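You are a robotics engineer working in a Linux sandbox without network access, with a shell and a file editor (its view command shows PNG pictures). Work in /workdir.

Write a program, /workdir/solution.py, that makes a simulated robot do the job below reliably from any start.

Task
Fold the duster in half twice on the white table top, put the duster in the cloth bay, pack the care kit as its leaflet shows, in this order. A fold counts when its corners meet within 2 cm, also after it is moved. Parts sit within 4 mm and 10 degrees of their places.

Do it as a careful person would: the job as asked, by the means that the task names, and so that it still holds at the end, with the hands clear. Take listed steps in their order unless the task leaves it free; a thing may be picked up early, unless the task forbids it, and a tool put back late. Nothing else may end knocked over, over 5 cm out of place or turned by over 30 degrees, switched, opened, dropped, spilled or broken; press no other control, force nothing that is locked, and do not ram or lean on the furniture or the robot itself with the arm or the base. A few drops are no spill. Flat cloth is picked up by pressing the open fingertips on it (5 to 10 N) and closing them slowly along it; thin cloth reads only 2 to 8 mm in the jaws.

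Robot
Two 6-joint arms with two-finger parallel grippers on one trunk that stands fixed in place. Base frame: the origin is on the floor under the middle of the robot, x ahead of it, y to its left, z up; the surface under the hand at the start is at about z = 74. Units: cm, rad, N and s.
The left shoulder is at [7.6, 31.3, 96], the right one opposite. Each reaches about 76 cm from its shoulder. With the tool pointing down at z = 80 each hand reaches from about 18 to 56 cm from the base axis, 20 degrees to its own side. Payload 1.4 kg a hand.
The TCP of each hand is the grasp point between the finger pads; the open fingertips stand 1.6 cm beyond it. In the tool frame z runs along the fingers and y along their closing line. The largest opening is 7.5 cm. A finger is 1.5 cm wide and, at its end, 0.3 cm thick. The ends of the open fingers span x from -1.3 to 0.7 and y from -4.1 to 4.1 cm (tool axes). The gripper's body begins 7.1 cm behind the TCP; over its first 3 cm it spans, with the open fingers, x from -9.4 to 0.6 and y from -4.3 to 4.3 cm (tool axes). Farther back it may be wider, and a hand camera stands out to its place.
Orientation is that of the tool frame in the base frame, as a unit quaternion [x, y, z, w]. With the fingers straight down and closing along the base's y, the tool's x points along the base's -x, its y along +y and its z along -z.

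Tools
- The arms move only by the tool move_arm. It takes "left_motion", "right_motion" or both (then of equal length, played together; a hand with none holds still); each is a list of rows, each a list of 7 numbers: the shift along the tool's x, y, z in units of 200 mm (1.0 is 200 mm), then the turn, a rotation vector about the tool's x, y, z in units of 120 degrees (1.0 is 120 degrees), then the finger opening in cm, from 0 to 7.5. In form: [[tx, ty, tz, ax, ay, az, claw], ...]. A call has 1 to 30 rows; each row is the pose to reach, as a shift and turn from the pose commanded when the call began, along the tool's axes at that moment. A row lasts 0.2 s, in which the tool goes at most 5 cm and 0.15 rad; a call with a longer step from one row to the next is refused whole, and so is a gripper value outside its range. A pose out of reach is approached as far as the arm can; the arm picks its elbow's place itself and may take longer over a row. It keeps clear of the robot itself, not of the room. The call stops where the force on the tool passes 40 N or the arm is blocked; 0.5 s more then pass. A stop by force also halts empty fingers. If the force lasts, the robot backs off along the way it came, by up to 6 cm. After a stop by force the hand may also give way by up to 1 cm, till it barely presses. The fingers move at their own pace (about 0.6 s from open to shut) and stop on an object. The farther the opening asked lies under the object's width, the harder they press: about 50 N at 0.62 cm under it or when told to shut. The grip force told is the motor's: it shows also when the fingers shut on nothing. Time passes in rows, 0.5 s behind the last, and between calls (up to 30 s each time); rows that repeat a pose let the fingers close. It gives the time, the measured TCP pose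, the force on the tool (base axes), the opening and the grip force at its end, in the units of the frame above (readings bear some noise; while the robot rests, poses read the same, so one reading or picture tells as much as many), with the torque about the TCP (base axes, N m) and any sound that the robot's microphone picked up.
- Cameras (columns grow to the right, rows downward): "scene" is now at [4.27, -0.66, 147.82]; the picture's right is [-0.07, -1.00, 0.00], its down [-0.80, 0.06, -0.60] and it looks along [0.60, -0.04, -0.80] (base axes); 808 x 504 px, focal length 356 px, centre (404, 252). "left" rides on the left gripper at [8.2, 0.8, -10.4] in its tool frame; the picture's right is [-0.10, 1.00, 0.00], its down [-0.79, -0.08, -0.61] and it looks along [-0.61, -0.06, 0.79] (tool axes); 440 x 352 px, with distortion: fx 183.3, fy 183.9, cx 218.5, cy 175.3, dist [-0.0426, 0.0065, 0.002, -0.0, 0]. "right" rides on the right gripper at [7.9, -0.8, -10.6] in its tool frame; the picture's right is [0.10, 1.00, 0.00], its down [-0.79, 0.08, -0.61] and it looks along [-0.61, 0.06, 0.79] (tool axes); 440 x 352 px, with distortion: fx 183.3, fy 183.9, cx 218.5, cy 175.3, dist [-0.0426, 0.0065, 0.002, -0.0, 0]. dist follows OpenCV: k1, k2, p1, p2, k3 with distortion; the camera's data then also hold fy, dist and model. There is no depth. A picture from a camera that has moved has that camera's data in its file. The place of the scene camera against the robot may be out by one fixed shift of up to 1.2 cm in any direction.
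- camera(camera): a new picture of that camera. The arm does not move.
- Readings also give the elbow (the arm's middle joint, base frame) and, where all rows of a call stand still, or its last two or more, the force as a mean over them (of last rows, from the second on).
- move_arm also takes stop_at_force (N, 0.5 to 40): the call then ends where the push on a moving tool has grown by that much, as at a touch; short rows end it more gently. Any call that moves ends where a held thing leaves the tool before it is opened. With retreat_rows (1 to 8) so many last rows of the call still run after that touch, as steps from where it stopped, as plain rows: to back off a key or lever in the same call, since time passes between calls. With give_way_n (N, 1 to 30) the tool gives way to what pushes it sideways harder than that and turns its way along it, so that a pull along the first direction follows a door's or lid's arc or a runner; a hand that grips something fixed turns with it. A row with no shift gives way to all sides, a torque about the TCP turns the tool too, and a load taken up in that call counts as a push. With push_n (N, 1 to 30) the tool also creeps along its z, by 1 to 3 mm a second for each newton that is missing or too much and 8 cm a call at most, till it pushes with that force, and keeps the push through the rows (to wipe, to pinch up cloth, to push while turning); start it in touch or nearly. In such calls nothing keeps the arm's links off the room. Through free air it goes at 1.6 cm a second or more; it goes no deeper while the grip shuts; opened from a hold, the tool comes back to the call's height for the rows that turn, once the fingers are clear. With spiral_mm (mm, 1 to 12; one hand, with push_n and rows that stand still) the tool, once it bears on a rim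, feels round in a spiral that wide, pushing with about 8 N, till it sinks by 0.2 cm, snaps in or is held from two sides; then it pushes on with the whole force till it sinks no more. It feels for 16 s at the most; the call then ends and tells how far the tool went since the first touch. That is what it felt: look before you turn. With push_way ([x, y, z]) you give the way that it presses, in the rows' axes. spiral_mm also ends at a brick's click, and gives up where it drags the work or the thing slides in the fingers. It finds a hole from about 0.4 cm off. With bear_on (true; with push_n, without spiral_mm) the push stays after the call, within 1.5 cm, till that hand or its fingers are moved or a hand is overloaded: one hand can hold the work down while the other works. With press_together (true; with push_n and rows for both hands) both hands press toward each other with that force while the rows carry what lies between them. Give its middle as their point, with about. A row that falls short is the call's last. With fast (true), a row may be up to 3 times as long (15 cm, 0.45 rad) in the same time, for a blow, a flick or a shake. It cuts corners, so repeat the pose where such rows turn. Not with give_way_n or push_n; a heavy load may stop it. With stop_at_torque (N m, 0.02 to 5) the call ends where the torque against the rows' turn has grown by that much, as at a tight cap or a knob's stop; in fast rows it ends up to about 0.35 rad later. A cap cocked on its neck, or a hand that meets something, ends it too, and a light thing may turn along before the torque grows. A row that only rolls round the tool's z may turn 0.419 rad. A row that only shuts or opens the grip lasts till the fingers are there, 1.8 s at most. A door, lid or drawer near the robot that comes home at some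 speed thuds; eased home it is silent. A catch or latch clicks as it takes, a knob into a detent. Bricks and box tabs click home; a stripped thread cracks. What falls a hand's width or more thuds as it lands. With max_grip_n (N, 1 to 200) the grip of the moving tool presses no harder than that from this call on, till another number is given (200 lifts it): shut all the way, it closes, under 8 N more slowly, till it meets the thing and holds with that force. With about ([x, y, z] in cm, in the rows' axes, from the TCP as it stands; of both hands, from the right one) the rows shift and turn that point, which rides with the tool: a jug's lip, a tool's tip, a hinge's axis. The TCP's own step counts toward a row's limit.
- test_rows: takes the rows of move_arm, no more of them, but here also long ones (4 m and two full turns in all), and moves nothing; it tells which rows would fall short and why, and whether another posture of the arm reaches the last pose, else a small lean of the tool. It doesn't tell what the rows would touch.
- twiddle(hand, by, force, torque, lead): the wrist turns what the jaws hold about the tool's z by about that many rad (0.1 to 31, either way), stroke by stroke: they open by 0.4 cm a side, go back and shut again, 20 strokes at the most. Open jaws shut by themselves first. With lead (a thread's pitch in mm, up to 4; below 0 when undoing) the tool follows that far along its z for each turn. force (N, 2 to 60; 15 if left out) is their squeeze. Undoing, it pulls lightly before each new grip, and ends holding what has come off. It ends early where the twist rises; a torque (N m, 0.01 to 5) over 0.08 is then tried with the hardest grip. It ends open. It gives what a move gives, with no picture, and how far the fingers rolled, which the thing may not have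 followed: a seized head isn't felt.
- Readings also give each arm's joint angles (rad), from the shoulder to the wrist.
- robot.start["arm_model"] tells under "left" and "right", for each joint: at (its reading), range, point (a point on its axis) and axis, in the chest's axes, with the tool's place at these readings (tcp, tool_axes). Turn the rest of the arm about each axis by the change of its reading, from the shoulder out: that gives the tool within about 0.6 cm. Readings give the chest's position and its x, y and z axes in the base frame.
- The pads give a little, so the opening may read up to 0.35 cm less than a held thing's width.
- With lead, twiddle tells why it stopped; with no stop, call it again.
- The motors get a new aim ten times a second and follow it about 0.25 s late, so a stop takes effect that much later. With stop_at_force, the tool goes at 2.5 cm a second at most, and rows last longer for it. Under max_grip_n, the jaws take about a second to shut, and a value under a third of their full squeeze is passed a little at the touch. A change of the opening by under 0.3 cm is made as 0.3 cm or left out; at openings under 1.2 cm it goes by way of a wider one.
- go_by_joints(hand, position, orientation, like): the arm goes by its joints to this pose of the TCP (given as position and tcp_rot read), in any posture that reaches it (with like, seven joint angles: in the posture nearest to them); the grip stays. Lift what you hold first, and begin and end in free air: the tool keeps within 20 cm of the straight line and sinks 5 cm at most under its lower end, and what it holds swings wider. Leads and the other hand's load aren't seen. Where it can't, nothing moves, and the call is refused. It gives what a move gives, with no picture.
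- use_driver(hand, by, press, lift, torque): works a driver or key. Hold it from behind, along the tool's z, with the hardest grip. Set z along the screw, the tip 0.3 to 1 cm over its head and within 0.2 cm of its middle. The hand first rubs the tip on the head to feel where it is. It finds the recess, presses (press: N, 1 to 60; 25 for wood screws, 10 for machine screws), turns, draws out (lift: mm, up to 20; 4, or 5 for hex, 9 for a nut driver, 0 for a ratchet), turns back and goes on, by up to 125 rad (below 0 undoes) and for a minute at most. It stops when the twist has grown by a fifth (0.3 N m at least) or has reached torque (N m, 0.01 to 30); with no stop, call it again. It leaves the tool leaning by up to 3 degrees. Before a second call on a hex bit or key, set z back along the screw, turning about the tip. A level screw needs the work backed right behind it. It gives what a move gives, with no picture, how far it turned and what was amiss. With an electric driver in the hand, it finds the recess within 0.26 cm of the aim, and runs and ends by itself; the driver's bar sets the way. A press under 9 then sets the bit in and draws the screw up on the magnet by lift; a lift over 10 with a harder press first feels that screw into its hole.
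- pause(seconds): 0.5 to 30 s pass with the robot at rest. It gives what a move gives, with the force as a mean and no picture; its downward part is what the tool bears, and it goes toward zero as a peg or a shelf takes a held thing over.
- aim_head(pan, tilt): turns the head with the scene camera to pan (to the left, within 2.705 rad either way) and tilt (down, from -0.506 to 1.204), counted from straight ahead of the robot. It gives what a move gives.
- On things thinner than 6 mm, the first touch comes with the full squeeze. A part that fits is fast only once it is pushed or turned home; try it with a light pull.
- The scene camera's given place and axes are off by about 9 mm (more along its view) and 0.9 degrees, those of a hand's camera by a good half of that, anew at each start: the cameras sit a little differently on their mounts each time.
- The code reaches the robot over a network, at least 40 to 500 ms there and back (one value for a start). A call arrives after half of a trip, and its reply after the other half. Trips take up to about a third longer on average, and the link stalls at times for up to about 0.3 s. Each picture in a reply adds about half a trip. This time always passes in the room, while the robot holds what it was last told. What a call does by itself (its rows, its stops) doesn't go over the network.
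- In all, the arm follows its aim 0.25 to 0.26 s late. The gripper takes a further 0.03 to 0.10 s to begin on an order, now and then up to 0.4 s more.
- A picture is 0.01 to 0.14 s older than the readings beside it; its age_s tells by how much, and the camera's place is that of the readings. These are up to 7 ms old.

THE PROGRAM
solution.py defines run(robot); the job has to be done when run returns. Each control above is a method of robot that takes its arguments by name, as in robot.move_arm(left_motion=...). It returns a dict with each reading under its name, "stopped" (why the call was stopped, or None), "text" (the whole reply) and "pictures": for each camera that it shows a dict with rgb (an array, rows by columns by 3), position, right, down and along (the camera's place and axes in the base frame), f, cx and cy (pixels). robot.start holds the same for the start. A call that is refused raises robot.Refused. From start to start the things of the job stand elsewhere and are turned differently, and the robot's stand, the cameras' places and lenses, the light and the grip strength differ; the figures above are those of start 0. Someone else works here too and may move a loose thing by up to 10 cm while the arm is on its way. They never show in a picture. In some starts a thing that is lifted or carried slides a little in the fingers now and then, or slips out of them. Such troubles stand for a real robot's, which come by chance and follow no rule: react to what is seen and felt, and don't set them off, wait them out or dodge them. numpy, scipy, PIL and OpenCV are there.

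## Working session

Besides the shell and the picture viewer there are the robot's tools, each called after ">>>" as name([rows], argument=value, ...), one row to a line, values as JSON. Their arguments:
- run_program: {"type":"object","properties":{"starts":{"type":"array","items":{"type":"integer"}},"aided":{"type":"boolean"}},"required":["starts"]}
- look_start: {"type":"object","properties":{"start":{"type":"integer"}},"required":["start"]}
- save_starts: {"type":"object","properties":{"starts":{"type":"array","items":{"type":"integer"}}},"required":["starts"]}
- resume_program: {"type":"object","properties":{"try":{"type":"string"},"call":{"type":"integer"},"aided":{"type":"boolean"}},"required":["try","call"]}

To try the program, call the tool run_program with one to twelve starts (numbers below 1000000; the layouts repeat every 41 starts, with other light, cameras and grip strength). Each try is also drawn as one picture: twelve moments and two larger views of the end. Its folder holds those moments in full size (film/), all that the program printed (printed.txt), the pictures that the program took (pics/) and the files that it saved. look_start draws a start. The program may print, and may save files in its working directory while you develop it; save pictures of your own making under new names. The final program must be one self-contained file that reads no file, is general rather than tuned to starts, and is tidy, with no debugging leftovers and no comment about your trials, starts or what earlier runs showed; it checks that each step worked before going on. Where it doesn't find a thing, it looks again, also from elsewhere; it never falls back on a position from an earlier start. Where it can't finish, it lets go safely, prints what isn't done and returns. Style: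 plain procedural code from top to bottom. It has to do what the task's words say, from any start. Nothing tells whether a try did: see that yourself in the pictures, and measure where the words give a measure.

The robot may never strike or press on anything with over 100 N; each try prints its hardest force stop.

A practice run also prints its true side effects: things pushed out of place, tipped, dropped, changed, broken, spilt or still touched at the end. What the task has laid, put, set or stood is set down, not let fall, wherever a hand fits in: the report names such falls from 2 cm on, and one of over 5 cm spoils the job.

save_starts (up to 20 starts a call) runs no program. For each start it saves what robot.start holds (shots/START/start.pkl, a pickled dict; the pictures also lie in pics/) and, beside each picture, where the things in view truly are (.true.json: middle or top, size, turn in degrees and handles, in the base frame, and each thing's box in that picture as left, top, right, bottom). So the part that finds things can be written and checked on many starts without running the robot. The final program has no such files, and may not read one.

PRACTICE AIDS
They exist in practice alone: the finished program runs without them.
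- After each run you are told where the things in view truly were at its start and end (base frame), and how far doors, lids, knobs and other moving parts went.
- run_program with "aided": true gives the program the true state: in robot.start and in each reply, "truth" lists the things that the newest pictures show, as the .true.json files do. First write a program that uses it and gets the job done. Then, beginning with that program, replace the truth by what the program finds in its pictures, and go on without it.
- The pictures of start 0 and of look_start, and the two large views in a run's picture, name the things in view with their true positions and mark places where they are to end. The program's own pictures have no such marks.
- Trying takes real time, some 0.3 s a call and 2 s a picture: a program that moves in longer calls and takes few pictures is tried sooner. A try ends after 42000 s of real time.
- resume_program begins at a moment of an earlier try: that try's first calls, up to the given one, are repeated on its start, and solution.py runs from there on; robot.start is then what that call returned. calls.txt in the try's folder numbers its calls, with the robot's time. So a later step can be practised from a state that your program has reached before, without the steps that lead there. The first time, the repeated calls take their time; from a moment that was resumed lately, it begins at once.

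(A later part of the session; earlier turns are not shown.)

```bash
cd /workdir/dev; cat m0.py l0.py n3.py e9.py mk.sh
```

```text
def cycles(limit, most=9, upto=3):
    t0, chance, done = S['last']['time'], 0.0, 0
    S.setdefault('trailing', S['zone']); S.setdefault('last step', ''); S.setdefault('folds', 0); S.setdefault('felt table', {hand: TABLE_Z for hand in SIDE})
    S.setdefault('variant', int(abs(S['table'][0]) * 100)); S['sample'] = True
    losses = 0
    while S['last']['time'] < t0 + limit and done < most:
        try:
            withdraw()
            outline = see_cloth('loop')
            pickle.dump((outline, tr(), gauge()), open('o%03d.pkl' % _N[0], 'wb'))
            note_duster(outline)
            folds = S['folds'] if losses < 4 else 0
            middle, angle, length, width = rectangle_of(outline)
            if folds == 3:
                print('INBAY', is_in_bay(outline), is_square(outline))
                sample_view(corner_view('right', outline), 'bay', heading(S['open corner'] - math.pi / 4)); park('right')
                S['folds'], done = 0, done + 1
                S['trailing'] = sum(diagonal_of(outline))
            elif folds == 2 and is_square(outline):
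                mark('packet%d' % _N[0])
                sample_view(corner_view('left', outline), 'packet', heading(S['open corner'] - math.pi / 4)); park('left')
                stow(outline)
            elif folds == 1 and is_strip(outline) and abs(angle) > 0.45:
                print('HALF', strip_err(heading(angle + math.pi / 2))); mark('half%d' % _N[0])
                turn_strip(outline)
            elif folds == 1 and is_strip(outline):
                set_layers(outline); print('STRIP', angle, strip_err(heading(angle + math.pi / 2))); mark('strip%d' % _N[0])
                second_fold(outline)
            elif folds == 1 and abs(angle) > 1.1 and length > 27 and width < 18:
                print('REJECTED', 1, dists()); S['folds'] = 0
                unfold(outline)
            else:
                if S['folds']:
                    print('REJECTED', S['folds'], dists()); chance = 0.0
                    S['trailing'] = sum(diagonal_of(outline)) if S['folds'] == 2 else middle + left_of(heading(angle)) * width / 2 - heading(angle) * length / 2
                S['folds'] = 0
                chance += 0.5
                spread_more(outline, chance + 4 * losses)
            losses = 0
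        except LostHold:
            import traceback
            print('LOST', gap('left'), gap('right'), [f.name for f in traceback.extract_tb(__import__('sys').exc_info()[2])][1:]); lay_aside(); losses += 1

def run(robot):
    begin(robot)
    survey_things(calibrate())
    choose_zone(); park('left', 'right'); print('zone', S['zone'], S['table'])
    S['dice'] = np.random.default_rng(0)
    try:
        note_duster(see_cloth('start'))
        bring_pockets_in_reach(); park('left', 'right')
        clear_zone()
        cycles(700, 2)
    except Failed as e:
        print('FAILED', e)

def ramp(hand, spot, height, ahead, roll, pitch, opening):
    R = rot(at(-left_of(ahead) * roll, 0)) @ tool(angle_of(-SIDE[hand] * left_of(ahead)), pitch)
    lower = -R[:, 1] * np.sign(R[2, 1]) * opening / 2
    return at(spot, S['felt table'][hand] + height) - R @ TIP - lower, R

def move_strip(outline, goal, last):
    middle, first, _, _ = rectangle_of(outline)
    frames = []
    for share in np.linspace(0, 1, 12):
        angle, centre = first + (last - first) * share, middle + share * (goal - middle)
        frames.append({hand: (*holding(hand, centre - side * 9 * heading(angle), 0.5, rot([-0.3 * side * math.cos(angle), 0, 0])
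                                       @ tool(angle + 0.455 - 0.925 * side)), 0) for hand, side in SIDE.items()})
    rub(frames, 4)

def run(robot):
    resume(robot, '082_start7', 'strip35')
    for roll, pitch in ((0.8, 0.0), (0.8, 0.3), (0.8, 0.6), (1.0, 0.3), (0.6, 0.3)):
        for a in (0, -0.35):
            row = []
            for x in (26, 29, 32, 35, 38, 41):
                pose = ramp('left', [x, 2], 0.3, heading(a), roll, pitch, 5)
                low = placed(hand_points(5), pose)[:, 2].min() - 74
                row.append('%d:%.2f%s' % (x, margin('left', *pose), 'ok' if accepted({'left': [(pose[0] + [10, 0, 8], pose[1]), (pose[0] + [0, 0, 3], pose[1]), pose]}) else 'X'))
            print('REACH', roll, pitch, a, row, 'low %.1f' % low, joints_for('left', *pose))
    outline = see_cloth('loop'); note_duster(outline)
    move_strip(outline, np.array([50.0, -2.0]), -0.2)
    withdraw(); outline = see_cloth('loop'); note_duster(outline)
    print('STRIP', strip_err(heading(rectangle_of(outline)[1] + math.pi / 2)), rectangle_of(outline))
    middle, angle, length, width = rectangle_of(outline)
    corners = end_corners(middle - heading(angle) * length / 2, -heading(angle), width)
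    mark('moved')
    S['share'] = 0
    hold = corner_hold('right', corners['right'], -1, 0.45, 1.6, False)
    take_up({'right': hold}, layers=2)
    here, ahead = tip_of('right')[:2], heading(angle)
    S['grip']['left'] = 6
    go_over('left', ramp('left', here + 13 * left_of(ahead) - 4 * ahead, 3, ahead, 0.7, 0.3, 6))
    for h, trail in ((4, 0), (4, 0.6), (7, 0.6), (9, 0.6)):
        travel({'right': [facing(here + left_of(ahead) * 7, ahead, 14, [(0, h, trail)])['right'][0]]}, 1.5)
        watch('left', 'h%d' % h); top('h%d' % h)

def cloth_mask(view):
    a, b, light = np.moveaxis(cv2.GaussianBlur(view["tones"], (0, 0), 0.7), -1, 0)
    return np.uint8((a > 0.27) & (a < 0.7) & (b > 0.55)) * view["free"]

def run(robot):
    begin(robot)
    views = calibrate()
    print('calibrated')
    survey_things(views)
    park('left', 'right')
    v = look('scene')
    c = max(cv2.findContours(cloth_mask(v), cv2.RETR_EXTERNAL, cv2.CHAIN_APPROX_NONE)[0], key=cv2.contourArea)
    P = on_plane(v, c[:, 0], 75)[:, :2]
    (x, y), (w, h), a = cv2.minAreaRect(P.astype(np.float32))
    S['duster'] = ((np.array([x, y, 75.5]), rot([0, 0, d(a)])), np.array([w / 2, h / 2, 2.0]), False)
    print(S['duster'])
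    dump('survey')
    try:
        y0 = S['caddy'][0][1]
        bring_pockets_in_reach()
        for name in PARTS:
            pack(name)
            print('packed', name)
        slide_caddy_sideways(y0)
    except Failed as e:
        print('FAILED', e)
    park('left', 'right')
    snap()
#!/bin/bash
cd /workdir/dev; cat a_core.py b_cal.py c_see.py d_parts.py e_cloth.py dbg2.py dbg3.py "$@" > ../solution.py; python3 -m pyflakes ../solution.py 2>/dev/null | grep -v redefinition | head; python3 -c "import ast;ast.parse(open('../solution.py').read())"
```

```bash
cd /workdir/dev; sed -n 252,565p e_cloth.py
```

```text
    ways = {hand: way_over(hand, goal) for hand, goal in goals.items()}
    if not travel({hand: way[:1] * (max(map(len, ways.values())) - len(way)) + way for hand, way in ways.items()}):
        withdraw([hand for hand in SIDE if not has_cloth(hand)])
        if not all(go_over(hand, goal) for hand, goal in sorted(goals.items(), key=lambda pair: -pair[1][0][0])):
            raise LostHold


def press(frames, force):
    """Runs the rows with the fingertips pressed on what lies under them."""
    down = np.mean([R.T @ -UP for _, R, _ in frames[0].values()], 0)
    return play(frames, push_n=force, push_way=[float(v) for v in unit(down)])


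def give_of(hand, pose):
    """How far a pressed arm gives: outwards, and along its fingers."""
    return 0.018 * (pose[0] - BASE[hand])[:2] + 1.3 * pose[1][:2, 2]


def bear_evenly(poses, opening, force):
    """Presses the open fingertips down at these poses and rolls the hands till both tips bear alike."""
    shifts = {hand: -give_of(hand, pose) for hand, pose in poses.items()}
    turns = {hand: at(0.025 * left_of(heading(bearing(hand, p))), 0) for hand, (p, R) in poses.items()}
    gains, levers = {hand: 0.02 for hand in poses}, {hand: 0.0 for hand in poses}
    for rows in (7, 3, 3, 3, 3, 3):
        press([{hand: (S["aim"][hand][0] + at(shifts[hand] * share, -0.04 * (k + 1)),
                       rot(turns[hand] * share) @ S["aim"][hand][1], opening) for hand in poses}
               for k, share in enumerate(np.linspace(0, 1, rows) if rows > 3 else np.ones(rows))], force)
        bearing_well = []
        for hand, pose in poses.items():
            axis = unit(np.cross(pose[1][:, 1], UP))
            twist, load = axis @ S["last"][hand + "_wrist_torque"], S["last"][hand + "_ft_force"][2]
            lever = np.clip(100 * twist / max(load, 3.0) / (opening / 2), -1, 1)
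            gains[hand] *= 0.55 if lever * levers[hand] < -0.1 else 1.0
            shifts[hand], turns[hand] = 0.5 * (placed(TIP, pose) - tip_of(hand))[:2], gains[hand] * lever * axis
            levers[hand] = lever
            bearing_well.append(abs(lever) < 0.45 and load > 0.7 * force)
            print("   bear", hand, "%.2f" % lever, load, -2 * shifts[hand])  # DEV
        if all(bearing_well):
            break
    for hand, pose in poses.items():
        S["felt table"][hand] = TABLE_Z + np.clip((tip_of(hand) - placed(TIP, pose))[2] - 0.1, -0.7, 0.7)


def closing(hand, inward, openings):
    """The hand's poses while its fingers close, the one on the inward side keeping its place."""
    p, R = S["aim"][hand]
    inner = R[:, 1] * np.sign(R[:2, 1] @ inward) / 2 * S.get("share", 1)
    return [(p + inner * (openings[0] - now) - UP * 0.04 * (k + 1), R, float(now)) for k, now in enumerate(openings)]


def pinch(holds, opening, force):
    """Pinches up the cloth as planned and lifts it a little."""
    poses = {hand: hold["pose"] for hand, hold in holds.items()}
    if not play(rows_through([{hand: (*raised(pose, up), opening) for hand, pose in poses.items()} for up in (3.0, 1.2, 0.8)], 3.0)):
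        raise LostHold
    behind = {hand: np.clip(S["aim"][hand][0] - S["pose"][hand][0], -0.8, 0.8) for hand in poses}
    play([{hand: (p + behind[hand] * [1, 1, 0.5] + UP * 0.5, R, opening) for hand, (p, R) in poses.items()}] * 2)
    bear_evenly(poses, opening, force)
    shut = S.get("shut", {"left": 0, "right": 0})
    down = {hand: tip_of(hand) - placed(TIP, pose) for hand, pose in poses.items()}  # DEV
    for _ in range(3):
        opening = min(opening, max(map(gap, poses)))
        openings = [opening] + list(np.arange(opening - 0.4, 0.5, -0.4))
        rows = [closing(hand, holds[hand]["inward"], openings + [shut[hand]] * 2) for hand in poses]
        if press([dict(zip(poses, frame)) for frame in zip(*rows)], force):
            break
    S["grip"].update({hand: shut[hand] for hand in poses})
    print("   shut", [(gap(hand), S["last"][hand + "_gripper_force"]) for hand in poses])  # DEV
    got = {hand: tip_of(hand) - placed(TIP, pose) for hand, pose in poses.items()}  # DEV
    play(rows_through([{hand: (*raised(S["aim"][hand], 4.0), shut[hand]) for hand in poses}] * 2, 2.0))
    resync(*poses)
    for hand in poses: print("   pinch", hand, placed(TIP, poses[hand])[:2], "down", down[hand], "got", got[hand], "gap", gap(hand), S["last"][hand + "_gripper_force"], near_corner(tip_of(hand)[:2]))  # DEV


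def aimed(hand, hold, layers):
    """The same plan after a look with the hand's camera; None if the duster is no longer there, or its corner is
    not found where several layers are to be taken."""
    view, corner, spot = look(hand), hold["corner"], hold["spot"]
    z = CLOTH_Z + 0.1 * (layers - 1) + level_at(spot)
    seen = corner and corner_in(view, corner, 2.5, z)
    if seen is None:
        pixels = project(view, np.column_stack([grid(spot - 3.5, spot + 3.5, 0.5), np.full(225, z)]))
        covered = sample(np.float32(cloth_mask(view, True)), pixels, 0).sum()
        return hold if covered >= 0.15 * sample(view["free"], pixels, 0).sum() and layers == 1 else None
    turn = wrap(angle_of(seen["inward"]) - angle_of(corner["inward"]))
    R = rot([0, 0, turn])[:2, :2]
    return hold_at(hand, seen["tip"] + R @ (spot - corner["tip"]), hold["yaws"] + turn, hold["pitch"], seen, R @ hold["inward"])


def hovering(hold):
    """The pose over a hold from which the hand's camera also sees its corner."""
    p, R = hold["pose"]
    return p + at(0.3 * (hold["corner"]["tip"] - hold["spot"]) if hold["corner"] else (0, 0), 5.0), R


def take_up(holds, opening=DEPTH + OUTSIDE, force=6, layers=1):
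    """The hands go to their holds and pinch up the duster; one that gets nothing tries again. Gives the holds taken."""
    S["grip"].update({hand: opening for hand in holds})
    approach({hand: hovering(hold) for hand, hold in holds.items()})
    hands = list(holds)
    for _ in range(3):
        holds = dict(holds, **{hand: aimed(hand, holds[hand], layers) for hand in hands})
        if not all(holds.values()):
            break
        pinch({hand: holds[hand] for hand in hands}, opening, force)
        hands = [hand for hand in holds if not has_cloth(hand)]
        if not hands:
            return holds
        opening += 0.6 * (layers == 1)
        play([{hand: (*hovering(holds[hand]), opening) for hand in hands}] * 3)
    raise LostHold


def carry_cloth(ways, step=3.0):
    """Takes the hands that hold the duster along their ways. After a stop they go on if they still hold it."""
    frames = rows_through(frames_along(ways, step))
    for _ in range(4):
        if play(frames) or not all(map(has_cloth, ways)):
            break
        nearest = np.argmin([sum(norm(frame[hand][0] - S["pose"][hand][0]) for hand in ways) for frame in frames])
        frames = frames[min(nearest + 2, len(frames) - 1):]
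    if not all(has_cloth(hand) and norm(way[-1][0] - S["pose"][hand][0]) < 8 for hand, way in ways.items()):
        raise LostHold


def let_go(*hands, wide=3.0):
    """Opens the fingers close over the table and lifts them off the cloth."""
    play([{hand: (*raised(S["aim"][hand], 0.05 * k), wide * min(k, 5) / 5) for hand in hands} for k in range(1, 7)])
    travel({hand: [raised(S["aim"][hand], 7.0)] for hand in hands}, step=2.5)


def withdraw(hands=tuple(SIDE)):
    """Takes the hands up and apart, then out of the head's view."""
    ways = {}
    for hand in hands:
        p, R = S["aim"][hand]
        if abs(p[1]) < 40:
            away = p + [max(0.0, 28 - p[0]), 8 * SIDE[hand], 7 * (p[2] < 92)]
            ways[hand] = [(away, wrist_pose(hand, away, wrist_angles(hand, p, R)))]
    if ways:
        travel(ways)
    park(*hands)


def trailing_way(hand):
    """A way that lifts the duster off the table and draws it across the zone, so that its farthest corner trails."""
    side, here = SIDE[hand], tip_of(hand)[:2]
    first, last = S["zone"] + [7, -16 * side], S["zone"] + [12, 18 * side]
    way = [(here, 8 + 2 * level_at(here)), (0.6 * here + 0.4 * (S["zone"] + [12, 0]), 28), (first + [2, 6 * side], 39), (first, 39),
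           (0.9 * first + 0.1 * last, 34), (0.1 * first + 0.9 * last, 4), (last, 2)]
    return [holding(hand, spot, height, tool(-0.7 * side, 0.3)) for spot, height in way]


def lay_aside():
    """After a mishap: lays down in the zone what a hand still holds, and takes the hands away."""
    resync(*SIDE)
    holders = [hand for hand in SIDE if has_cloth(hand)]
    high = any(tip_of(hand)[2] > TABLE_Z + 8 for hand in holders)
    if len(holders) == 2 and high:
        travel(abreast([(2, 20), (20, 2)], max(11.0, norm(between_hands()) - 1)))
    empty = [hand for hand in SIDE if hand not in holders]
    S["grip"].update({hand: 3.0 for hand in empty})
    withdraw(empty)
    if len(holders) == 1 and high:
        travel({holders[0]: trailing_way(holders[0])})
    if holders:
        travel({hand: [raised(S["aim"][hand], min(0.0, TABLE_Z + level_at(tip_of(hand)[:2]) + 2 - tip_of(hand)[2]))]
                for hand in holders})
        let_go(*holders)
    withdraw()


# ---------------------------------------------------------------- spreading the duster

def hanging_stations(x):
    """Stations that lift the duster from where the hands hold it till it hangs free at x."""
    here = (tip_of("left") + tip_of("right"))[0] / 2 - S["zone"][0]
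    return [(0.85 * here + 0.15 * x, 13), (0.4 * here + 0.6 * x, 25), (x, HANGS + 4)]


def lay_out(span, length=None):
    """Lifts the duster by both hands and lays it down going away from the robot, so that its lower end trails.
    If it is not known how it hangs, the hands first draw it taut."""
    first = 21.0 - S["zone"][0] if length else -4.0
    carry_cloth(abreast(hanging_stations(first), span))
    while span - norm(between_hands()) < 1.2 and span < 40 and not length:
        span += 2.5
        carry_cloth(abreast([(first, HANGS + 4)], span))
    if not length:
        span = norm(between_hands())
        length = HANGS - 6 * (span > 31)
    print("taut at", round(norm(between_hands()), 1), gap("left"), gap("right"), tr())  # DEV
    # The lower end first only grazes the table, so that it trails and does not tuck under.
    carry_cloth(abreast([(first, length + 0.8)] * 4 + [(5, length - 0.9), (9, length - 3), (length + 3, 2.2)], span), 2.0)
    let_go("left", "right")
    S["trailing"] = S["zone"]


def edge_holds(corners, inset, top_only, way=1):
    """The plans for both hands at the corners of an edge that faces the robot (way 1) or away from it."""
    pitch = pitch_for(norm(corners["left"]["tip"] - corners["right"]["tip"]) - 2 * inset)
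    return {hand: corner_hold(hand, corner, way * SIDE[hand], pitch, inset, top_only) for hand, corner in corners.items()}


def by_edge(outline, corners):
    """Hangs the duster by the corners of an edge. If that is a whole hem, it is folded in half; else laid out."""
    top_only = openness(outline) < 0.6
    holds = edge_holds(corners, SAFE_INSET if top_only else INSET, top_only)
    if not fit_together(holds):
        return False
    top("edge", pts=[hold["spot"] for hold in holds.values()], outline=outline); print("EDGE", top_only)  # DEV
    if not top_only and norm(corners["left"]["tip"] - corners["right"]["tip"]) > 27.6: mark("edge%d" % _N[0])  # DEV
    seen = [hold["corner"] for hold in take_up(holds).values()]
    length = norm(seen[0]["tip"] - seen[1]["tip"])
    whole = not top_only and length > CLOTH - 0.6 and not any(corner.get("blunt", True) for corner in seen)
    whole = whole or S.get("lenient") and length > 27.5  # DEV
    span = norm(between_hands())
    print("   edge %.2f span %.2f" % (length, span), whole, gap("left"), gap("right"))  # DEV
    if not (whole and max(map(gap, SIDE)) < TWO_LAYERS and first_fold(span + TAUT)):
        lay_out(span, HANGS - top_only)
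    return True


def turn_out(near, far, holds, mirrored):
    """The near hand takes a corner, the other one the edge beside it. They hang the duster and lay it out sideways,
    so that the corner's other edge comes to face the robot."""
    take_up(holds)
    side, span = SIDE[near], np.clip(norm(between_hands()), 17.0, 19.5)
    across, out = heading(-0.44 * side), heading(1.13 * side)
    inner = np.array([max(30.0, S["zone"][0] + 3), max(-10.0, S["table"][1] - 7) if near == "left" else 10.0])
    start, way = (inner - out * 2, out) if mirrored else (inner + out * (HANGS + 3), -out)

    def ways(stations):
        return {near: [holding(near, spot, height, tool(angle_of(across), 0.3)) for spot, height in stations],
                far: [holding(far, spot + span * across, max(height, 3.5), tool(bearing(far, spot + span * across)))
                      for spot, height in stations]}

    carry_cloth({hand: [raised(S["aim"][hand], 8.0)] for hand in SIDE})
    carry_cloth(ways([(start + 8 * way + [2, 0], HANGS + 6), (start, HANGS + 6)]))
    stations = ((0, HANGS + 1.5), (2, HANGS - 1), (HANGS + 1, 3.5), (HANGS + 4, 0.8))
    carry_cloth(ways([(start + way * gone, height) for gone, height in stations]))
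    let_go(*SIDE, wide=5.0)
    S["trailing"] = start


def by_corner(outline, corner, way):
    """Takes a square corner and the straight edge that leaves it this way round."""
    leg = leg_of(outline, corner, way, 0, 26)
    near, far = sorted(SIDE, key=lambda hand: SIDE[hand] * (leg[81] - corner["tip"])[1])
    at_corner = corner_hold(near, corner, way, 0.3, SAFE_INSET, openness(outline) < 0.6)
    for k in (81, 89, 73, 95) if at_corner else ():
        spot = leg[k] + 3.0 * way * left_of(unit(leg[k + 8] - leg[k - 8]))
        holds = {near: at_corner, far: hold_at(far, spot, bearing(far, spot) + np.array([0, 0.5, -0.5, 1, -1]), 0.0)}
        if fit_together(holds):
            top("turn", pts=[hold["spot"] for hold in holds.values()], outline=outline); print("TURN", near, way)  # DEV
            turn_out(near, far, holds, way != SIDE[near])
            return True
    return False


def end_hold(hand, end, other):
    """The plan for pinching a point that sticks out, facing the other hand."""
    along = other - end["tip"]
    inward = unit(end["inward"] + 0.3 * unit(along))
    return hold_at(hand, end["tip"] + 2.7 * inward, [angle_of(inward + weight * unit(along)) for weight in (0.5, 2, 9)],
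                   pitch_for(norm(along) - 4))


def by_ends(outline, left, right):
    """Takes two points that stick out and lays the duster out between them."""
    holds = {"left": end_hold("left", left, right["tip"]), "right": end_hold("right", right, left["tip"])}
    if not fit_together(holds):
        return False
    top("ends", pts=[hold["spot"] for hold in holds.values()], outline=outline); print("ENDS")  # DEV
    take_up(holds)
    lay_out(max(norm(between_hands()) - 1, 15.0))
    return True


def by_point(outline, edge, inward):
    """One hand takes the top layer near the border and draws the duster across the zone. The other one takes the
    corner that trails, and both lay it out."""
    for hand in sorted(SIDE, key=lambda hand: norm(edge - BASE[hand][:2]) + 15 * SIDE[hand] * inward[1]):
        hold = hold_at(hand, edge + 4.2 * inward, angle_of(inward) + np.array([0, 0.5, -0.5, math.pi, 1, -1]), 0.1)
        if hold:
            break
    else:
        return False
    top("trail", pts=[hold["spot"]], outline=outline); print("TRAIL")  # DEV
    take_up({hand: hold}, 4.6)
    carry_cloth({hand: trailing_way(hand)}, 3.5)
    other, held = other_hand(hand), tip_of(hand)[:2]
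    tail = max(corners_of(see_cloth("tail")), key=lambda end: norm(end["tip"] - held), default=None)
    hold = tail and norm(tail["tip"] - held) > 18 and end_hold(other, tail, held)
    if hold and gap(hand) < 0.45:
        take_up({other: hold})
        lay_out(max(norm(between_hands()) - 1, 15.0))
    else:
        let_go(hand)
        S["trailing"] = tail["tip"] if tail else S["zone"]
    return True


def ways_to_spread(outline):
    """What the duster might be taken by: (merit, the step, its arguments)."""
    corners, middle, is_open, found = corners_of(outline), outline.mean(0), openness(outline) > 0.33, []
    for first in corners:
        from_tail, flaw = norm(first["tip"] - S["trailing"]), min(first["flaw"], 1.5)
        found.append((8 + 25 * (not is_open) + 0.5 * norm(first["tip"] - middle) - 0.2 * from_tail - 2 * flaw, by_point,
                      (first["tip"], unit(first["inward"] + unit(middle - first["tip"])))))
        for way in (1, -1):
            rough = line_of(leg_of(outline, first, way, 1, 21))[2]
            if flaw < 1 and rough < 0.55 and is_open:
                found.append((39 - 8 * flaw - 0.3 * from_tail - 10 * rough, by_corner, (first, way)))
```

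```bash
cd /workdir/dev; cat a_core.py
```

```text
"""Folds the duster twice, puts it in the cloth bay and packs the care kit."""
import math
import re

import cv2
import numpy as np
from scipy.optimize import linear_sum_assignment
from scipy.spatial import cKDTree
from scipy.spatial.transform import Rotation

# Lengths are in cm and angles in rad. Poses are (position, axes) in the base frame, corrected by the calibration.
TABLE_Z = 74.0
OPEN = 7.5
UP = np.array([0.0, 0.0, 1.0])
SIDE = {"left": 1.0, "right": -1.0}
TIP = np.array([0.0, 0.0, 1.6])
FINGERS_DOWN = np.diag([-1.0, 1.0, -1.0])

# The arms' build: a yaw joint on a column, three pitch joints, a side joint and a roll joint.
# The columns stand on a plate, given by its front left top corner.
BASE = {"left": np.array([6.0, 30.0, 96.0]), "right": np.array([6.0, -30.0, 96.0])}
PLATE = np.array([16.3, 46.0, 86.0])
WRIST_IN_TOOL = np.array([-4.4, 0.0, -16.64])
UPPER, FORE, WRIST_LINK, SHOULDER_OUT, FORE_BEND = 26.4, 25.22, 7.39, 2.0, 0.2404
LOW = np.array([-2.58, -1.53, 0.55, -1.535, -1.535, -2.059])
HIGH = np.array([2.58, 2.05, 3.054, 1.535, 1.535, 2.059])

S = {}


class Failed(Exception):
    """A step could not be done."""


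# ---------------------------------------------------------------- geometry

def rot(v):
    return cv2.Rodrigues(np.array(v, float))[0]


def rotvec(m):
    return Rotation.from_matrix(m).as_rotvec()


def norm(v):
    return float(np.linalg.norm(v))


def unit(v):
    v = np.asarray(v, float)
    return v / (np.linalg.norm(v, axis=-1, keepdims=True) + 1e-12)


def wrap(angle, period=2 * math.pi):
    return (angle + period / 2) % period - period / 2


def at(xy, z):
    return np.array([xy[0], xy[1], z], float)


def heading(angle):
    return np.array([math.cos(angle), math.sin(angle)])


def angle_of(v):
    return math.atan2(v[1], v[0])


def left_of(v):
    return np.array([-v[1], v[0]])


def chain(a, b):
    return a[0] + a[1] @ b[0], a[1] @ b[1]


def inverse(a):
    return -a[1].T @ a[0], a[1].T


def raised(pose, height):
    return pose[0] + UP * height, pose[1]


def turned(pose, angle):
    return pose[0], pose[1] @ rot([0, 0, angle])


def nudged(pose, change):
    return pose[0] + change[:3], rot(change[3:6]) @ pose[1]


def robust_fit(errors, x, spread, scales):
    """Finds the x near zero (within about spread) that makes most of the errors small; scales narrow down."""
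    x, spread = np.array(x, float), np.asarray(spread, float)
    for scale in scales:
        error = errors(x)
        slope = np.stack([(errors(x + 1e-5 * step) - error) / 1e-5 for step in np.eye(len(x))], 1)
        change = np.zeros(len(x))
        for _ in range(6):
            weighted = slope.T / (scale ** 2 + (error + slope @ change) ** 2)
            change = -np.linalg.solve(weighted @ slope + np.diag(spread ** -2), weighted @ error + x / spread ** 2)
        x += change
    return x


# ---------------------------------------------------------------- the arms' kinematics

def tool(yaw=0.0, pitch=0.0, roll=0.0):
    """Fingers down, then leaning towards the heading yaw by pitch; they close across that heading."""
    return rot([0, 0, yaw]) @ rot([0, -pitch, 0]) @ rot([roll, 0, 0]) @ FINGERS_DOWN


def bearing(hand, p):
    return angle_of(np.asarray(p, float)[:2] - BASE[hand][:2])


def wrist_axes(angles):
    return rot([0, angles[0] - math.pi, 0]) @ rot([angles[1], 0, 0]) @ FINGERS_DOWN @ rot([0, 0, angles[2]])


def wrist_angles(hand, p, R):
    local = rot([0, 0, -bearing(hand, p + R @ WRIST_IN_TOOL)]) @ R
    z = local[:, 2]
    link = unit([z[0], 0, z[2]])
    x = np.array([link[2], 0, -link[0]])
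    return np.array([math.atan2(link[0], link[2]) % (2 * math.pi), math.asin(np.clip(z[1], -1, 1)),
                     math.atan2(np.cross(x, local[:, 0]) @ z, x @ local[:, 0])])


def wrist_pose(hand, p, angles):
    local = wrist_axes(angles)
    across = -(local @ WRIST_IN_TOOL)[1] / max(norm((p - BASE[hand])[:2]), 1e-6)
    return rot([0, 0, bearing(hand, p) - math.asin(np.clip(across, -1, 1))]) @ local


def joints_for(hand, p, R):
    w = p + R @ WRIST_IN_TOOL - BASE[hand]
    aim, side, roll = wrist_angles(hand, p, R)
    out = norm(w[:2]) - WRIST_LINK * math.sin(aim) - SHOULDER_OUT
    high = w[2] - WRIST_LINK * math.cos(aim)
    bend = math.acos(np.clip((out ** 2 + high ** 2 - UPPER ** 2 - FORE ** 2) / (2 * UPPER * FORE), -1, 1))
    shoulder = math.atan2(out, high) - math.atan2(FORE * math.sin(bend), UPPER + FORE * math.cos(bend))
    elbow = bend + FORE_BEND
    return np.array([angle_of(w), shoulder, elbow, wrap(aim - shoulder - elbow), side, roll])


def pose_for(hand, q):
    links = ((UPPER, q[1]), (FORE, q[1] + q[2] - FORE_BEND), (WRIST_LINK, q[1] + q[2] + q[3]))
    wrist = [SHOULDER_OUT + sum(size * math.sin(a) for size, a in links), 0,
             sum(size * math.cos(a) for size, a in links)]
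    turn = rot([0, 0, q[0]])
    R = turn @ wrist_axes([q[1] + q[2] + q[3], q[4], q[5]])
    return BASE[hand] + turn @ wrist - R @ WRIST_IN_TOOL, R


def true_pose(hand, read):
    """Where the tool really is when the motors read this pose."""
    fix = S["fix"][hand]
    return chain(chain(fix["base"], pose_for(hand, joints_for(hand, *read) + fix["joints"])), fix["tool"])


def motor_joints(hand, p, R):
    fix = S["fix"][hand]
    return joints_for(hand, *chain(chain(inverse(fix["base"]), (p, R)), inverse(fix["tool"]))) - fix["joints"]


def margin(hand, p, R, joints=slice(6)):
    """How far the nearest joint is from its limit at this pose; below zero it is out of reach."""
    q = motor_joints(hand, p, R)
    return float(np.minimum(q - LOW, HIGH - q)[joints].min())


# ---------------------------------------------------------------- moving

def note(reply):
    S["last"] = reply
    for hand in SIDE:
        S["read"][hand] = (np.array(reply[hand + "_position"], float),
                           Rotation.from_quat(reply[hand + "_tcp_rot"]).as_matrix())
        S["pose"][hand] = true_pose(hand, S["read"][hand])
    return reply


def resync(*hands):
    """Takes the pose that a hand has reached as the one commanded."""
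    for hand in hands:
        S["sent"][hand], S["aim"][hand] = S["read"][hand], S["pose"][hand]


def other_hand(hand):
    return "left" if hand == "right" else "right"


def gap(hand):
    return S["last"][hand + "_finger_gap"]


def row_of(step, opening):
    return [float(v) for v in (*step[0] / 20, *rotvec(step[1]) / math.radians(120), opening)]


def play(frames, **options):
    """Runs rows given as {hand: (position, axes, opening)}; tells whether all of them ran in full."""
    frames = rows_through(frames)
    for first in range(0, len(frames), 30):
        chunk = frames[first:first + 30]
        motions, sent = {}, {}
        for hand in chunk[0]:
            motions[hand + "_motion"] = []
            for p, R, opening in (frame[hand] for frame in chunk):
                sent[hand] = pose_for(hand, motor_joints(hand, p, R))
                motions[hand + "_motion"].append(row_of(chain(inverse(S["sent"][hand]), sent[hand]), opening))
        reply = note(S["robot"].move_arm(**motions, **options))
        whole = not reply["stopped"] and "hand out of reach" not in reply["text"]
        for hand, (p, R, opening) in chunk[-1].items():
            S["grip"][hand], S["sent"][hand], S["aim"][hand] = opening, sent[hand], (p, R)
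            if not whole or "push_n" in options or norm(p - S["pose"][hand][0]) > 6:
                resync(hand)
        if not whole:
            print("   PLAY", reply["stopped"], [l for l in reply["text"].split("\n") if "out of reach" in l])  # DEV
            return False
    return True


def rows_through(frames, step=4.6):
    """Fills in rows between frames so that no hand passes the limits of a row."""
    last = {hand: S["aim"][hand] for hand in frames[0]}
    rows = []
    for frame in frames:
        turns = {hand: rotvec(last[hand][1].T @ frame[hand][1]) for hand in frame}
        count = max(1, *(math.ceil(max(norm(frame[hand][0] - last[hand][0]) / step, norm(turns[hand]) / 0.135))
                         for hand in frame))
        for share in np.arange(1, count + 1) / count:
            rows.append({hand: (last[hand][0] + (p - last[hand][0]) * share,
                                last[hand][1] @ rot(turns[hand] * share), opening)
                         for hand, (p, _, opening) in frame.items()})
        last = {hand: frame[hand][:2] for hand in frame}
    return rows


def reachable_pose(hand, p, angles):
    """The pose with these wrist angles, the fingers leaning outwards as much as the reach needs."""
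    for lean in np.arange(0, 1.5, 0.015):
        R = wrist_pose(hand, p, angles - [lean, 0, 0])
        if margin(hand, p, R, slice(1, 4)) > 0.04:
            return R
    return wrist_pose(hand, p, angles)


def frames_along(ways, step=4.0):
    """Frames that take each hand through its list of (position, axes); the hands pass their way points together."""
    last = {hand: (S["aim"][hand][0], wrist_angles(hand, *S["aim"][hand])) for hand in ways}
    frames = []
    for goals in zip(*ways.values()):
        goals = {hand: (p, wrist_angles(hand, p, R)) for hand, (p, R) in zip(ways, goals)}
        count = max(1, *(math.ceil(max(norm(p - last[hand][0]) / step, np.abs(a - last[hand][1]).max() / 0.115))
                         for hand, (p, a) in goals.items()))
        for share in np.arange(1, count + 1) / count:
            frame = {}
            for hand, (p, angles) in goals.items():
                p0, angles0 = last[hand]
                between = p0 + (p - p0) * share
                frame[hand] = (between, reachable_pose(hand, between, angles0 + (angles - angles0) * share),
                               S["grip"][hand])
            frames.append(frame)
        last = goals
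    return frames


def travel(ways, step=4.0, **options):
    return play(frames_along(ways, step), **options)


def accepted(ways):
    """Asks the robot whether the hands could take their ways, from the second pose on, without meeting the robot itself."""
    motions = {hand + "_motion": [row_of(chain(inverse(S["sent"][hand]), pose_for(hand, motor_joints(hand, *pose))),
                                         S["grip"][hand]) for pose in way] for hand, way in ways.items()}
    short = " ".join(re.findall(r"fall short: row ([\d, ]+)", S["robot"].test_rows(**motions)["text"]))
    return all(row == "1" for row in re.findall(r"\d+", short))


def has_room(hand, pose, spare=0.7):
    """Whether the hand keeps clear of the robot's own body at this pose, with some room to spare."""
    p, R = pose
    return p[0] > 30 or p[2] > 98 and abs(p[1]) > 50 or accepted({hand: [(p + [10, 0, 8], R), (p + [0, 0, 3], R), (p - [spare, 0, 0], R)]})


def with_room(hand, pose):
    """The same pose, moved as far ahead as it takes to clear the robot's own body."""
    return next(moved for moved in ((pose[0] + [ahead, 0, 0], pose[1]) for ahead in range(0, 32, 2))
                if has_room(hand, moved))


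def straight(hand, p, R=None, step=3.0, rest=0, **options):
    """Moves in a straight line without changing the lean for the sake of reach."""
    frame = {hand: (np.asarray(p, float), S["aim"][hand][1] if R is None else R, S["grip"][hand])}
    return play(rows_through([frame], step) + [frame] * rest, **options)


def set_grip(hands, openings, **options):
    return play([{hand: (*S["aim"][hand], opening) for hand in hands} for opening in openings], **options)


def park(*hands):
    """Lifts the hands and takes them to the sides, out of the scene camera's way."""
    ways = {}
    for hand in hands:
        p, R = S["aim"][hand]
        rest = (np.array([22.0, 52.0 * SIDE[hand], 100.0]), tool(0.9 * SIDE[hand], 0.1))
        if norm(p - rest[0]) > 3:
            up = with_room(hand, (at(p, max(p[2], 94.0)), R))
            ways[hand] = [up, (np.array([max(up[0][0], 30.0), up[0][1], up[0][2]]), R) if abs(p[1]) < 44 else up, rest]
    if ways and not travel(ways):
        for hand, way in ways.items():
            if not travel({hand: [(S["aim"][hand][0] + [6, 0, 3], S["aim"][hand][1]), way[-1]]}):
                regain_posture(hand, way[-1])


def regain_posture(hand, pose):
    """Takes an arm that is stuck, as with its elbow bent the wrong way, to this pose by its joints."""
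    q = motor_joints(hand, *pose)
    p, R = pose_for(hand, q)
    try:
        note(S["robot"].go_by_joints(hand=hand, position=p.tolist(), like=np.insert(q, 2, 0.0).tolist(),
                                     orientation=Rotation.from_matrix(R).as_quat().tolist()))
    except S["robot"].Refused as refusal:
        print("The arm cannot be moved by its joints:", refusal)
    resync(hand)


# ---------------------------------------------------------------- cameras

def camera_of(shot):
    axes = np.array([shot["right"], shot["down"], shot["along"]], float).T
    return {"pose": (np.array(shot["position"], float), Rotation.from_matrix(axes).as_matrix()),
            "f": np.array([shot["f"], shot.get("fy", shot["f"])], float),
            "c": np.array([shot["cx"], shot["cy"]], float),
            "dist": np.array(shot.get("dist", np.zeros(5)), float), "rgb": np.asarray(shot["rgb"], np.uint8)}


def raw_picture(name):
    reply = S["robot"].camera(camera=name)
    S["truth"] = {t["name"]: t for t in reply.get("truth", [])}  # DEV
    return dict(camera_of(reply["pictures"][name]), name=name, gap=gap(name) if name in SIDE else None)


def calibrated(cam):
    """The same picture with the camera's true pose; of a hand's camera also with the tool's pose at that moment."""
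    fix = S["fix"][cam["name"]]
    if cam["name"] == "scene":
        return dict(cam, pose=nudged(cam["pose"], fix))
    held_at = true_pose(cam["name"], chain(cam["pose"], inverse(fix["told mount"])))
    return dict(cam, pose=chain(held_at, fix["mount"]), tool=held_at)


def picture(name):
    return calibrated(raw_picture(name))


def distort(xy, k):
    x, y = xy[..., 0], xy[..., 1]
    r2 = np.minimum(x * x + y * y, 3.5)
    radial = 1 + r2 * (k[0] + r2 * (k[1] + r2 * k[4]))
    return np.stack([x * radial + 2 * k[2] * x * y + k[3] * (r2 + 2 * x * x),
                     y * radial + k[2] * (r2 + 2 * y * y) + 2 * k[3] * x * y], -1)


def project(cam, points):
    q = (np.asarray(points, float) - cam["pose"][0]) @ cam["pose"][1]
    return distort(q[..., :2] / np.maximum(q[..., 2:], 0.01), cam["dist"]) * cam["f"] + cam["c"]


def sights(cam, pixels):
    """The unit rays through these pixels in the camera's own axes."""
    seen = (np.asarray(pixels, float) - cam["c"]) / cam["f"]
    xy = seen.copy()
    for _ in range(8):
        xy += seen - distort(xy, cam["dist"])
    return unit(np.concatenate([xy, np.ones_like(xy[..., :1])], -1))


def on_plane(cam, pixels, z):
    p, R = cam["pose"]
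    rays = sights(cam, pixels) @ R.T
    return p + rays * ((z - p[2]) / np.minimum(rays[..., 2], -1e-3))[..., None]


def sample(image, pixels, outside=None):
    """The image's values at these pixels; beyond its border outside, or else the border's."""
    pixels = np.clip(pixels, -1e4, 1e4).astype(np.float32)
    flat = pixels.reshape(-1, 2)
    padded = np.zeros((-(-len(flat) // 256) * 256, 2), np.float32)
    padded[:len(flat)] = flat
    border = cv2.BORDER_REPLICATE if outside is None else cv2.BORDER_CONSTANT
    values = cv2.remap(image, padded.reshape(-1, 256, 2), None, cv2.INTER_LINEAR, borderMode=border,
                       borderValue=[outside or 0] * 4)
    return values.reshape(-1, *image.shape[2:])[:len(flat)].reshape(pixels.shape[:-1] + image.shape[2:])
```

```bash
cd /workdir/dev; cat dbg2.py dbg3.py; cat sel.py zz.py s2.py
```

```text
import pickle, builtins
_LOGF=open('log.txt','w')
def print(*a):
    builtins.print('%6.1f'%S.get('last',{}).get('time',0),*a,file=_LOGF); _LOGF.flush()
np.set_printoptions(suppress=True,precision=2,linewidth=200)
d=math.radians
_N=[0]
TN={'pot':'touch up pot','tin':'green beeswax tin','bottle':'worktop oil bottle','cork':'cork block',**{c:c+' filler stick' for c in ("black", "brown", "yellow", "white")}}
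def tr():
    t=S.get('truth',{}).get('duster')
    return t and (t['own_corners'],t['lies_open'],t['top_z'])
def keep(cam,tag,pts=(),shapes=(),k=1):
    _N[0]+=1
    im=cv2.resize(cam['rgb'][:,:,::-1],None,fx=k,fy=k,interpolation=cv2.INTER_CUBIC).copy()
    for p in pts:
        u=(project(cam,p)+.5)*k-.5; cv2.drawMarker(im,(int(round(u[0])),int(round(u[1]))),(255,0,0),cv2.MARKER_CROSS,9,1)
    for sh,pose in shapes:
        _,px,_,ok=edges_seen(sh,cam,pose[0][None],pose[1])
        for u in (px[ok]+.5)*k-.5: cv2.circle(im,(int(round(u[0])),int(round(u[1]))),0,(255,255,0),-1)
    cv2.imwrite(f's{_N[0]:03d}_{tag}.png',im if cam['name']=='scene' else im[::-1,::-1])
def snap(name='scene',tag=''):
    c=picture(name); keep(c,name+tag); print('snap',_N[0],name,tag,tr()); return c
def st(h,tag=''):
    l=S['last']; print(tag,h,'p',S['pose'][h][0],'aim',S['aim'][h][0],'F',l[h+'_ft_force'],'T',l[h+'_wrist_torque'],'gap',l[h+'_finger_gap'],l[h+'_gripper_force'],l['stopped'])
def top(tag='',cam=None,pts=(),k=7,c=None):
    cam=cam or picture('scene'); _N[0]+=1
    c=c if c is not None else S['zone']['middle']
    x1,y1=c[0]+25,c[1]+25
    X,Y=np.meshgrid(x1-np.arange(50*k)/k,y1-np.arange(50*k)/k,indexing='ij')
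    im=sample(cam['rgb'],project(cam,np.stack([X,Y,0*X+74.2],-1)))[:,:,::-1].copy()
    t=S['truth'].get('duster')
    if t:
        for i,q in enumerate(t['own_corners']): cv2.putText(im,str(i),(int((y1-q[1])*k)-4,int((x1-q[0])*k)+4),0,0.5,(255,0,0),1)
    for q in pts: cv2.drawMarker(im,(int((y1-q[1])*k),int((x1-q[0])*k)),(0,160,0),cv2.MARKER_CROSS,9,1)
    cv2.imwrite(f's{_N[0]:03d}_{tag}.png',im)
    print('top',_N[0],tag,tr())
    return cam
def dist():
    if not tr(): return
    C=np.array(tr()[0]); print('   dist',[round(norm(C[i]-C[j]),1) for i,j in((0,1),(1,2),(2,3),(3,0),(0,2),(1,3))])
def dump(tag):
    pickle.dump({k:v for k,v in S.items() if k not in('robot','last')},open(f'state_{tag}.pkl','wb'))

def top(tag='',cam=None,outline=None,k=6,c=None,pts=()):
    cam=cam or picture('scene'); _N[0]+=1
    c=c if c is not None else S['zone']+[14,0]
    x1,y1=c[0]+24,c[1]+25
    X,Y=np.meshgrid(x1-np.arange(48*k)/k,y1-np.arange(50*k)/k,indexing='ij')
    im=sample(cam['rgb'],project(cam,np.stack([X,Y,0*X+74.2],-1)))[:,:,::-1].copy()
    px=lambda q:(int((y1-q[1])*k),int((x1-q[0])*k))
    t=S['truth'].get('duster'); off=gauge()
    if t:
        for i,q in enumerate(t['own_corners']):
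            u=px(np.array(q[:2])+off); cv2.putText(im,str(i),(u[0]-4,u[1]+4),0,0.45,(255,0,0),1)
    if outline is not None:
        for q in corners_of(outline):
            if q['flaw']<1.5: cv2.line(im,px(q['tip']-q['inward']*2.5),px(q['tip']-q['inward']*1),(0,160,0) if q['flaw']<1 else (0,0,255),2)
    for q in pts: cv2.drawMarker(im,px(q),(0,160,0),cv2.MARKER_CROSS,9,1)
    cv2.imwrite(f's{_N[0]:03d}_T{tag}.png',im)
    print('top',_N[0],tag,tr(),'area',outline is not None and round(area_of(outline)), dists())
    return cam
def gauge():
    t=S['truth'].get('care kit caddy')
    if t and 'gauge' not in S: S['gauge']=S['caddy'][0][:2]-t['centre'][:2]
    return S.get('gauge',np.zeros(2))
def dists():
    if not tr(): return
    C=np.array(tr()[0]); return [round(norm(C[i]-C[j]),1) for i,j in((0,1),(1,2),(2,3),(3,0),(0,2),(1,3))]
def near_corner(p):
    if not tr(): return
    E=np.array(tr()[0])[:,:2]+gauge()-p; i=int(np.linalg.norm(E,axis=1).argmin()); return i,E[i].round(1)
def resume(robot,run,tag):
    begin(robot); keepers={k:S[k] for k in('robot','last')}
    S.update(pickle.load(open(f'/workdir/runs/{run}/state_{tag}.pkl','rb'))); S.update(keepers); note(robot.start)
def mark(tag):
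    note(S['robot'].pause(seconds=0.5)); dump(tag); print('MARK',tag)
def watch(hand, tag):
    keep(look(hand), hand + '_' + tag.replace(' ', '')); print(tag, tr(), dists(), gap(hand), 'tip', tip_of(hand))
def pairs(ahead):
    if not tr(): return
    C=np.array(tr()[0]); A=np.array([[*ahead,0],[*left_of(ahead),0],[0,0,1]]); m=C.mean(0); m[2]=74
    return 'in frame', ((C-m)@A.T).round(1).tolist()
def variant():
    import os
    for k in range(1000):
        try: os.mkdir(f'/tmp/variant/{k}'); return k
        except FileExistsError: pass
def set_layers(outline):
    if not tr(): return
    C=np.array(tr()[0]); o=np.argsort(C[:,0]); far,near=list(o[2:]),list(o[:2])
    mate={f:next((n for n in near if (n-f)%2),near[0]) for f in far}
    far.sort(key=lambda f:C[f,2]+C[mate[f],2])
    S['layers']=[far[0],far[1],mate[far[1]],mate[far[0]]]
def layers(ahead):
    if not tr() or 'layers' not in S: return
    S['truth']={t['name']:t for t in S['last'].get('truth',[])} if S['last'].get('truth') and 0 else S['truth']
    C=np.array(tr()[0])[S['layers']]; A=np.array([[*ahead,0],[*left_of(ahead),0],[0,0,1]])
    return ' '.join('(%.1f %.1f %.1f)'%tuple(v) for v in ((C-at(C[0],74))@A.T)[1:])+' max %.1f'%max(dists())
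def sample_view(view,tag,ahead):
    _N[0]+=1
    pickle.dump(dict(view={k:view[k] for k in('pose','f','c','dist','rgb','name','gap','tool')},truth=tr(),gauge=gauge(),
        S={k:v for k,v in S.items() if k in('fix','own gripper','caddy','table','parts','layers','open corner','zone','far')}),open(f'v{_N[0]:03d}_{tag}.pkl','wb'))
    keep(view,tag); print(tag.upper(),layers(ahead))
def strip_err(ahead):
    if not tr(): return
    C=np.array(tr()[0]); A=np.array([[*ahead,0],[*left_of(ahead),0],[0,0,1]]); Q=(C-C.mean(0))@A.T
    o=np.argsort(-Q[:,1]); out=[]
    for pair in (o[:2],o[2:]):
        b,t=sorted(pair,key=lambda i:C[i,2]); out.append('(%.1f %.1f %.1f)'%tuple(Q[t]-Q[b]))
    return ' '.join(out)
def side_view(hand,corner,ahead,yaw,pitch,tag):
    S['grip'][hand]=OPEN
    R=tool(yaw,pitch); cam=R@np.array([8.0,0,-12.1])
    ok=travel({hand:[holding(hand,corner+heading(yaw)*(1.5),2.6,R)]})
    view=look(hand); S['far']=(corner,ahead); sample_view(view,tag,ahead)
def samples1(end,ahead):
    S.pop('layers',None); S['ahead']=ahead
    watch('left','released'); watch('right','released'); print('FOLDED',strip_err(ahead))
def samples2(end,ahead,width):
    S['ahead']=ahead
    watch('left','released'); print('RELEASED',layers(ahead))
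def ironed(hand,tip,outward):
    play([{hand:(S['aim'][hand][0]-at(outward*3.0,0),S['aim'][hand][1],OPEN)}]*4)
    view=look(hand); S['far']=(tip,outward); sample_view(view,('one' if S['folds']==1 else 'two')+hand,S['ahead'])
    print('IRONED',hand,strip_err(S['ahead']) if S['folds']==1 else layers(S['ahead']), 'moved', near_corner(tip))
"""sel.py regex size run_dir...: montage of the debug pictures whose names match; one row per run."""
import sys,glob,cv2,numpy as np,os,re
rx,H=re.compile(sys.argv[1]),int(sys.argv[2]); rows=[]
for a in sys.argv[3:]:
    d,*r=a.split(':'); lo,hi=map(int,r) if r else (0,999)
    for dd in sorted(glob.glob('/workdir/runs/'+d)):
        cur=[]
        for f in sorted(glob.glob(dd+'/s[0-9]*.png')):
            b=os.path.basename(f)
            if not (lo<=int(b[1:4])<=hi and rx.search(b)): continue
            im=cv2.imread(f)
            if im.shape[:2]==(352,440) and not os.environ.get('FULL'): im=im[70:330,80:360]
            im=cv2.resize(im,(im.shape[1]*H//im.shape[0],H),interpolation=cv2.INTER_AREA)
            cv2.putText(im,('' if cur else dd.split('start')[-1]+': ')+b[1:-4].lstrip('0'),(2,12),0,0.42,(0,0,255),1)
            if cur and sum(c.shape[1] for c in cur)+im.shape[1]>int(os.environ.get('W',2000)): rows.append(np.hstack(cur)); cur=[]
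            cur.append(im)
        if cur: rows.append(np.hstack(cur))
W=max(r.shape[1] for r in rows)
cv2.imwrite('/tmp/m.png',np.vstack([np.pad(r,((0,0),(0,W-r.shape[1]),(0,0))) for r in rows]))
"""zz.py run regex [x0 y0 x1 y1 k cols]: zoomed crops of hand pictures"""
import sys,glob,cv2,numpy as np,os,re
a=sys.argv; x0,y0,x1,y1,k,cols=[int(v) for v in a[3:9]] if len(a)>3 else (140,150,300,290,3,4)
ims=[]
for d in a[1].split(','):
  for f in sorted(glob.glob('/workdir/runs/'+d+'*/s[0-9]*.png')):
    b=os.path.basename(f)
    if re.search(a[2],b):
        im=cv2.imread(f)
        if im.shape[:2]!=(352,440): continue
        im=cv2.resize(im[y0:y1,x0:x1],None,fx=k,fy=k,interpolation=cv2.INTER_CUBIC)
        im=np.uint8(255*(im/255.)**0.7)
        cv2.putText(im,f.split('/')[-2].replace('_start','/')+' '+b[1:-4].lstrip('0'),(2,14),0,0.5,(0,0,255),1); ims.append(im)
ims+=[ims[0]*0]*(-len(ims)%cols)
cv2.imwrite('/tmp/m.png',np.vstack([np.hstack(ims[i:i+cols]) for i in range(0,len(ims),cols)]))
"""s2.py run_glob: compact story of each start"""
import sys,glob,re
for d in sorted(glob.glob('/workdir/runs/'+sys.argv[1])):
    L=open(d+'/log.txt').read().split('\n'); out=d.split('start')[-1]+':'
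    for l in L:
        m=re.search(r'top (\d+) loop .*?\]\], ([\d.]+), ([\d.]+)\) area (\d+) \[(.*)\]',l)
        if m: out+=' %s=%d'%(m[1],float(m[2])*100); D=sorted(map(float,m[5].split(',')))
        m=re.search(r' (TURN|ENDS|TRAIL|EDGE|FLAT|LOST|REJECTED|FAILED|UNFOLD|FAR)',l)
        if m: out+={'TURN':' U','ENDS':' N','TRAIL':' T','EDGE':' E','FLAT':' F','UNFOLD':' unf','FAR':' f','LOST':' lost','REJECTED':' rej(%.1f %.1f %.1f)'%(D[0],D[1],D[-1]),'FAILED':' FAILED'}[m[1]]
        if ' FOLDED' in l: out+=' FOLDED'+l.split('FOLDED')[1]
        if ' IRONED right' in l: out+=' IRON'+l.split('right')[1].split('moved')[0]
        if ' SCOOP' in l: out+=' SCOOP(%s %s)'%tuple(l.split('SCOOP')[1].split()[:2])
        if ' RELEASED' in l: out+=' REL'+l.split('max')[-1]
        if ' STRIP' in l: out+=' STRIP(%.1f %.1f)'%(D[0],D[1])
        if ' PACKET' in l: out+=' PACKET(%.1f)'%D[-1]
        if ' BAY' in l: out+=' BAY(%.1f)'%D[-1]
        if 'PLAY' in l and not out.endswith('!'): out+=' '+('slip' if 'left the tool' in l else 'arm' if 'other arm' in l else 'body' if 'body' in l else '?')+'!'
    print(out)
```

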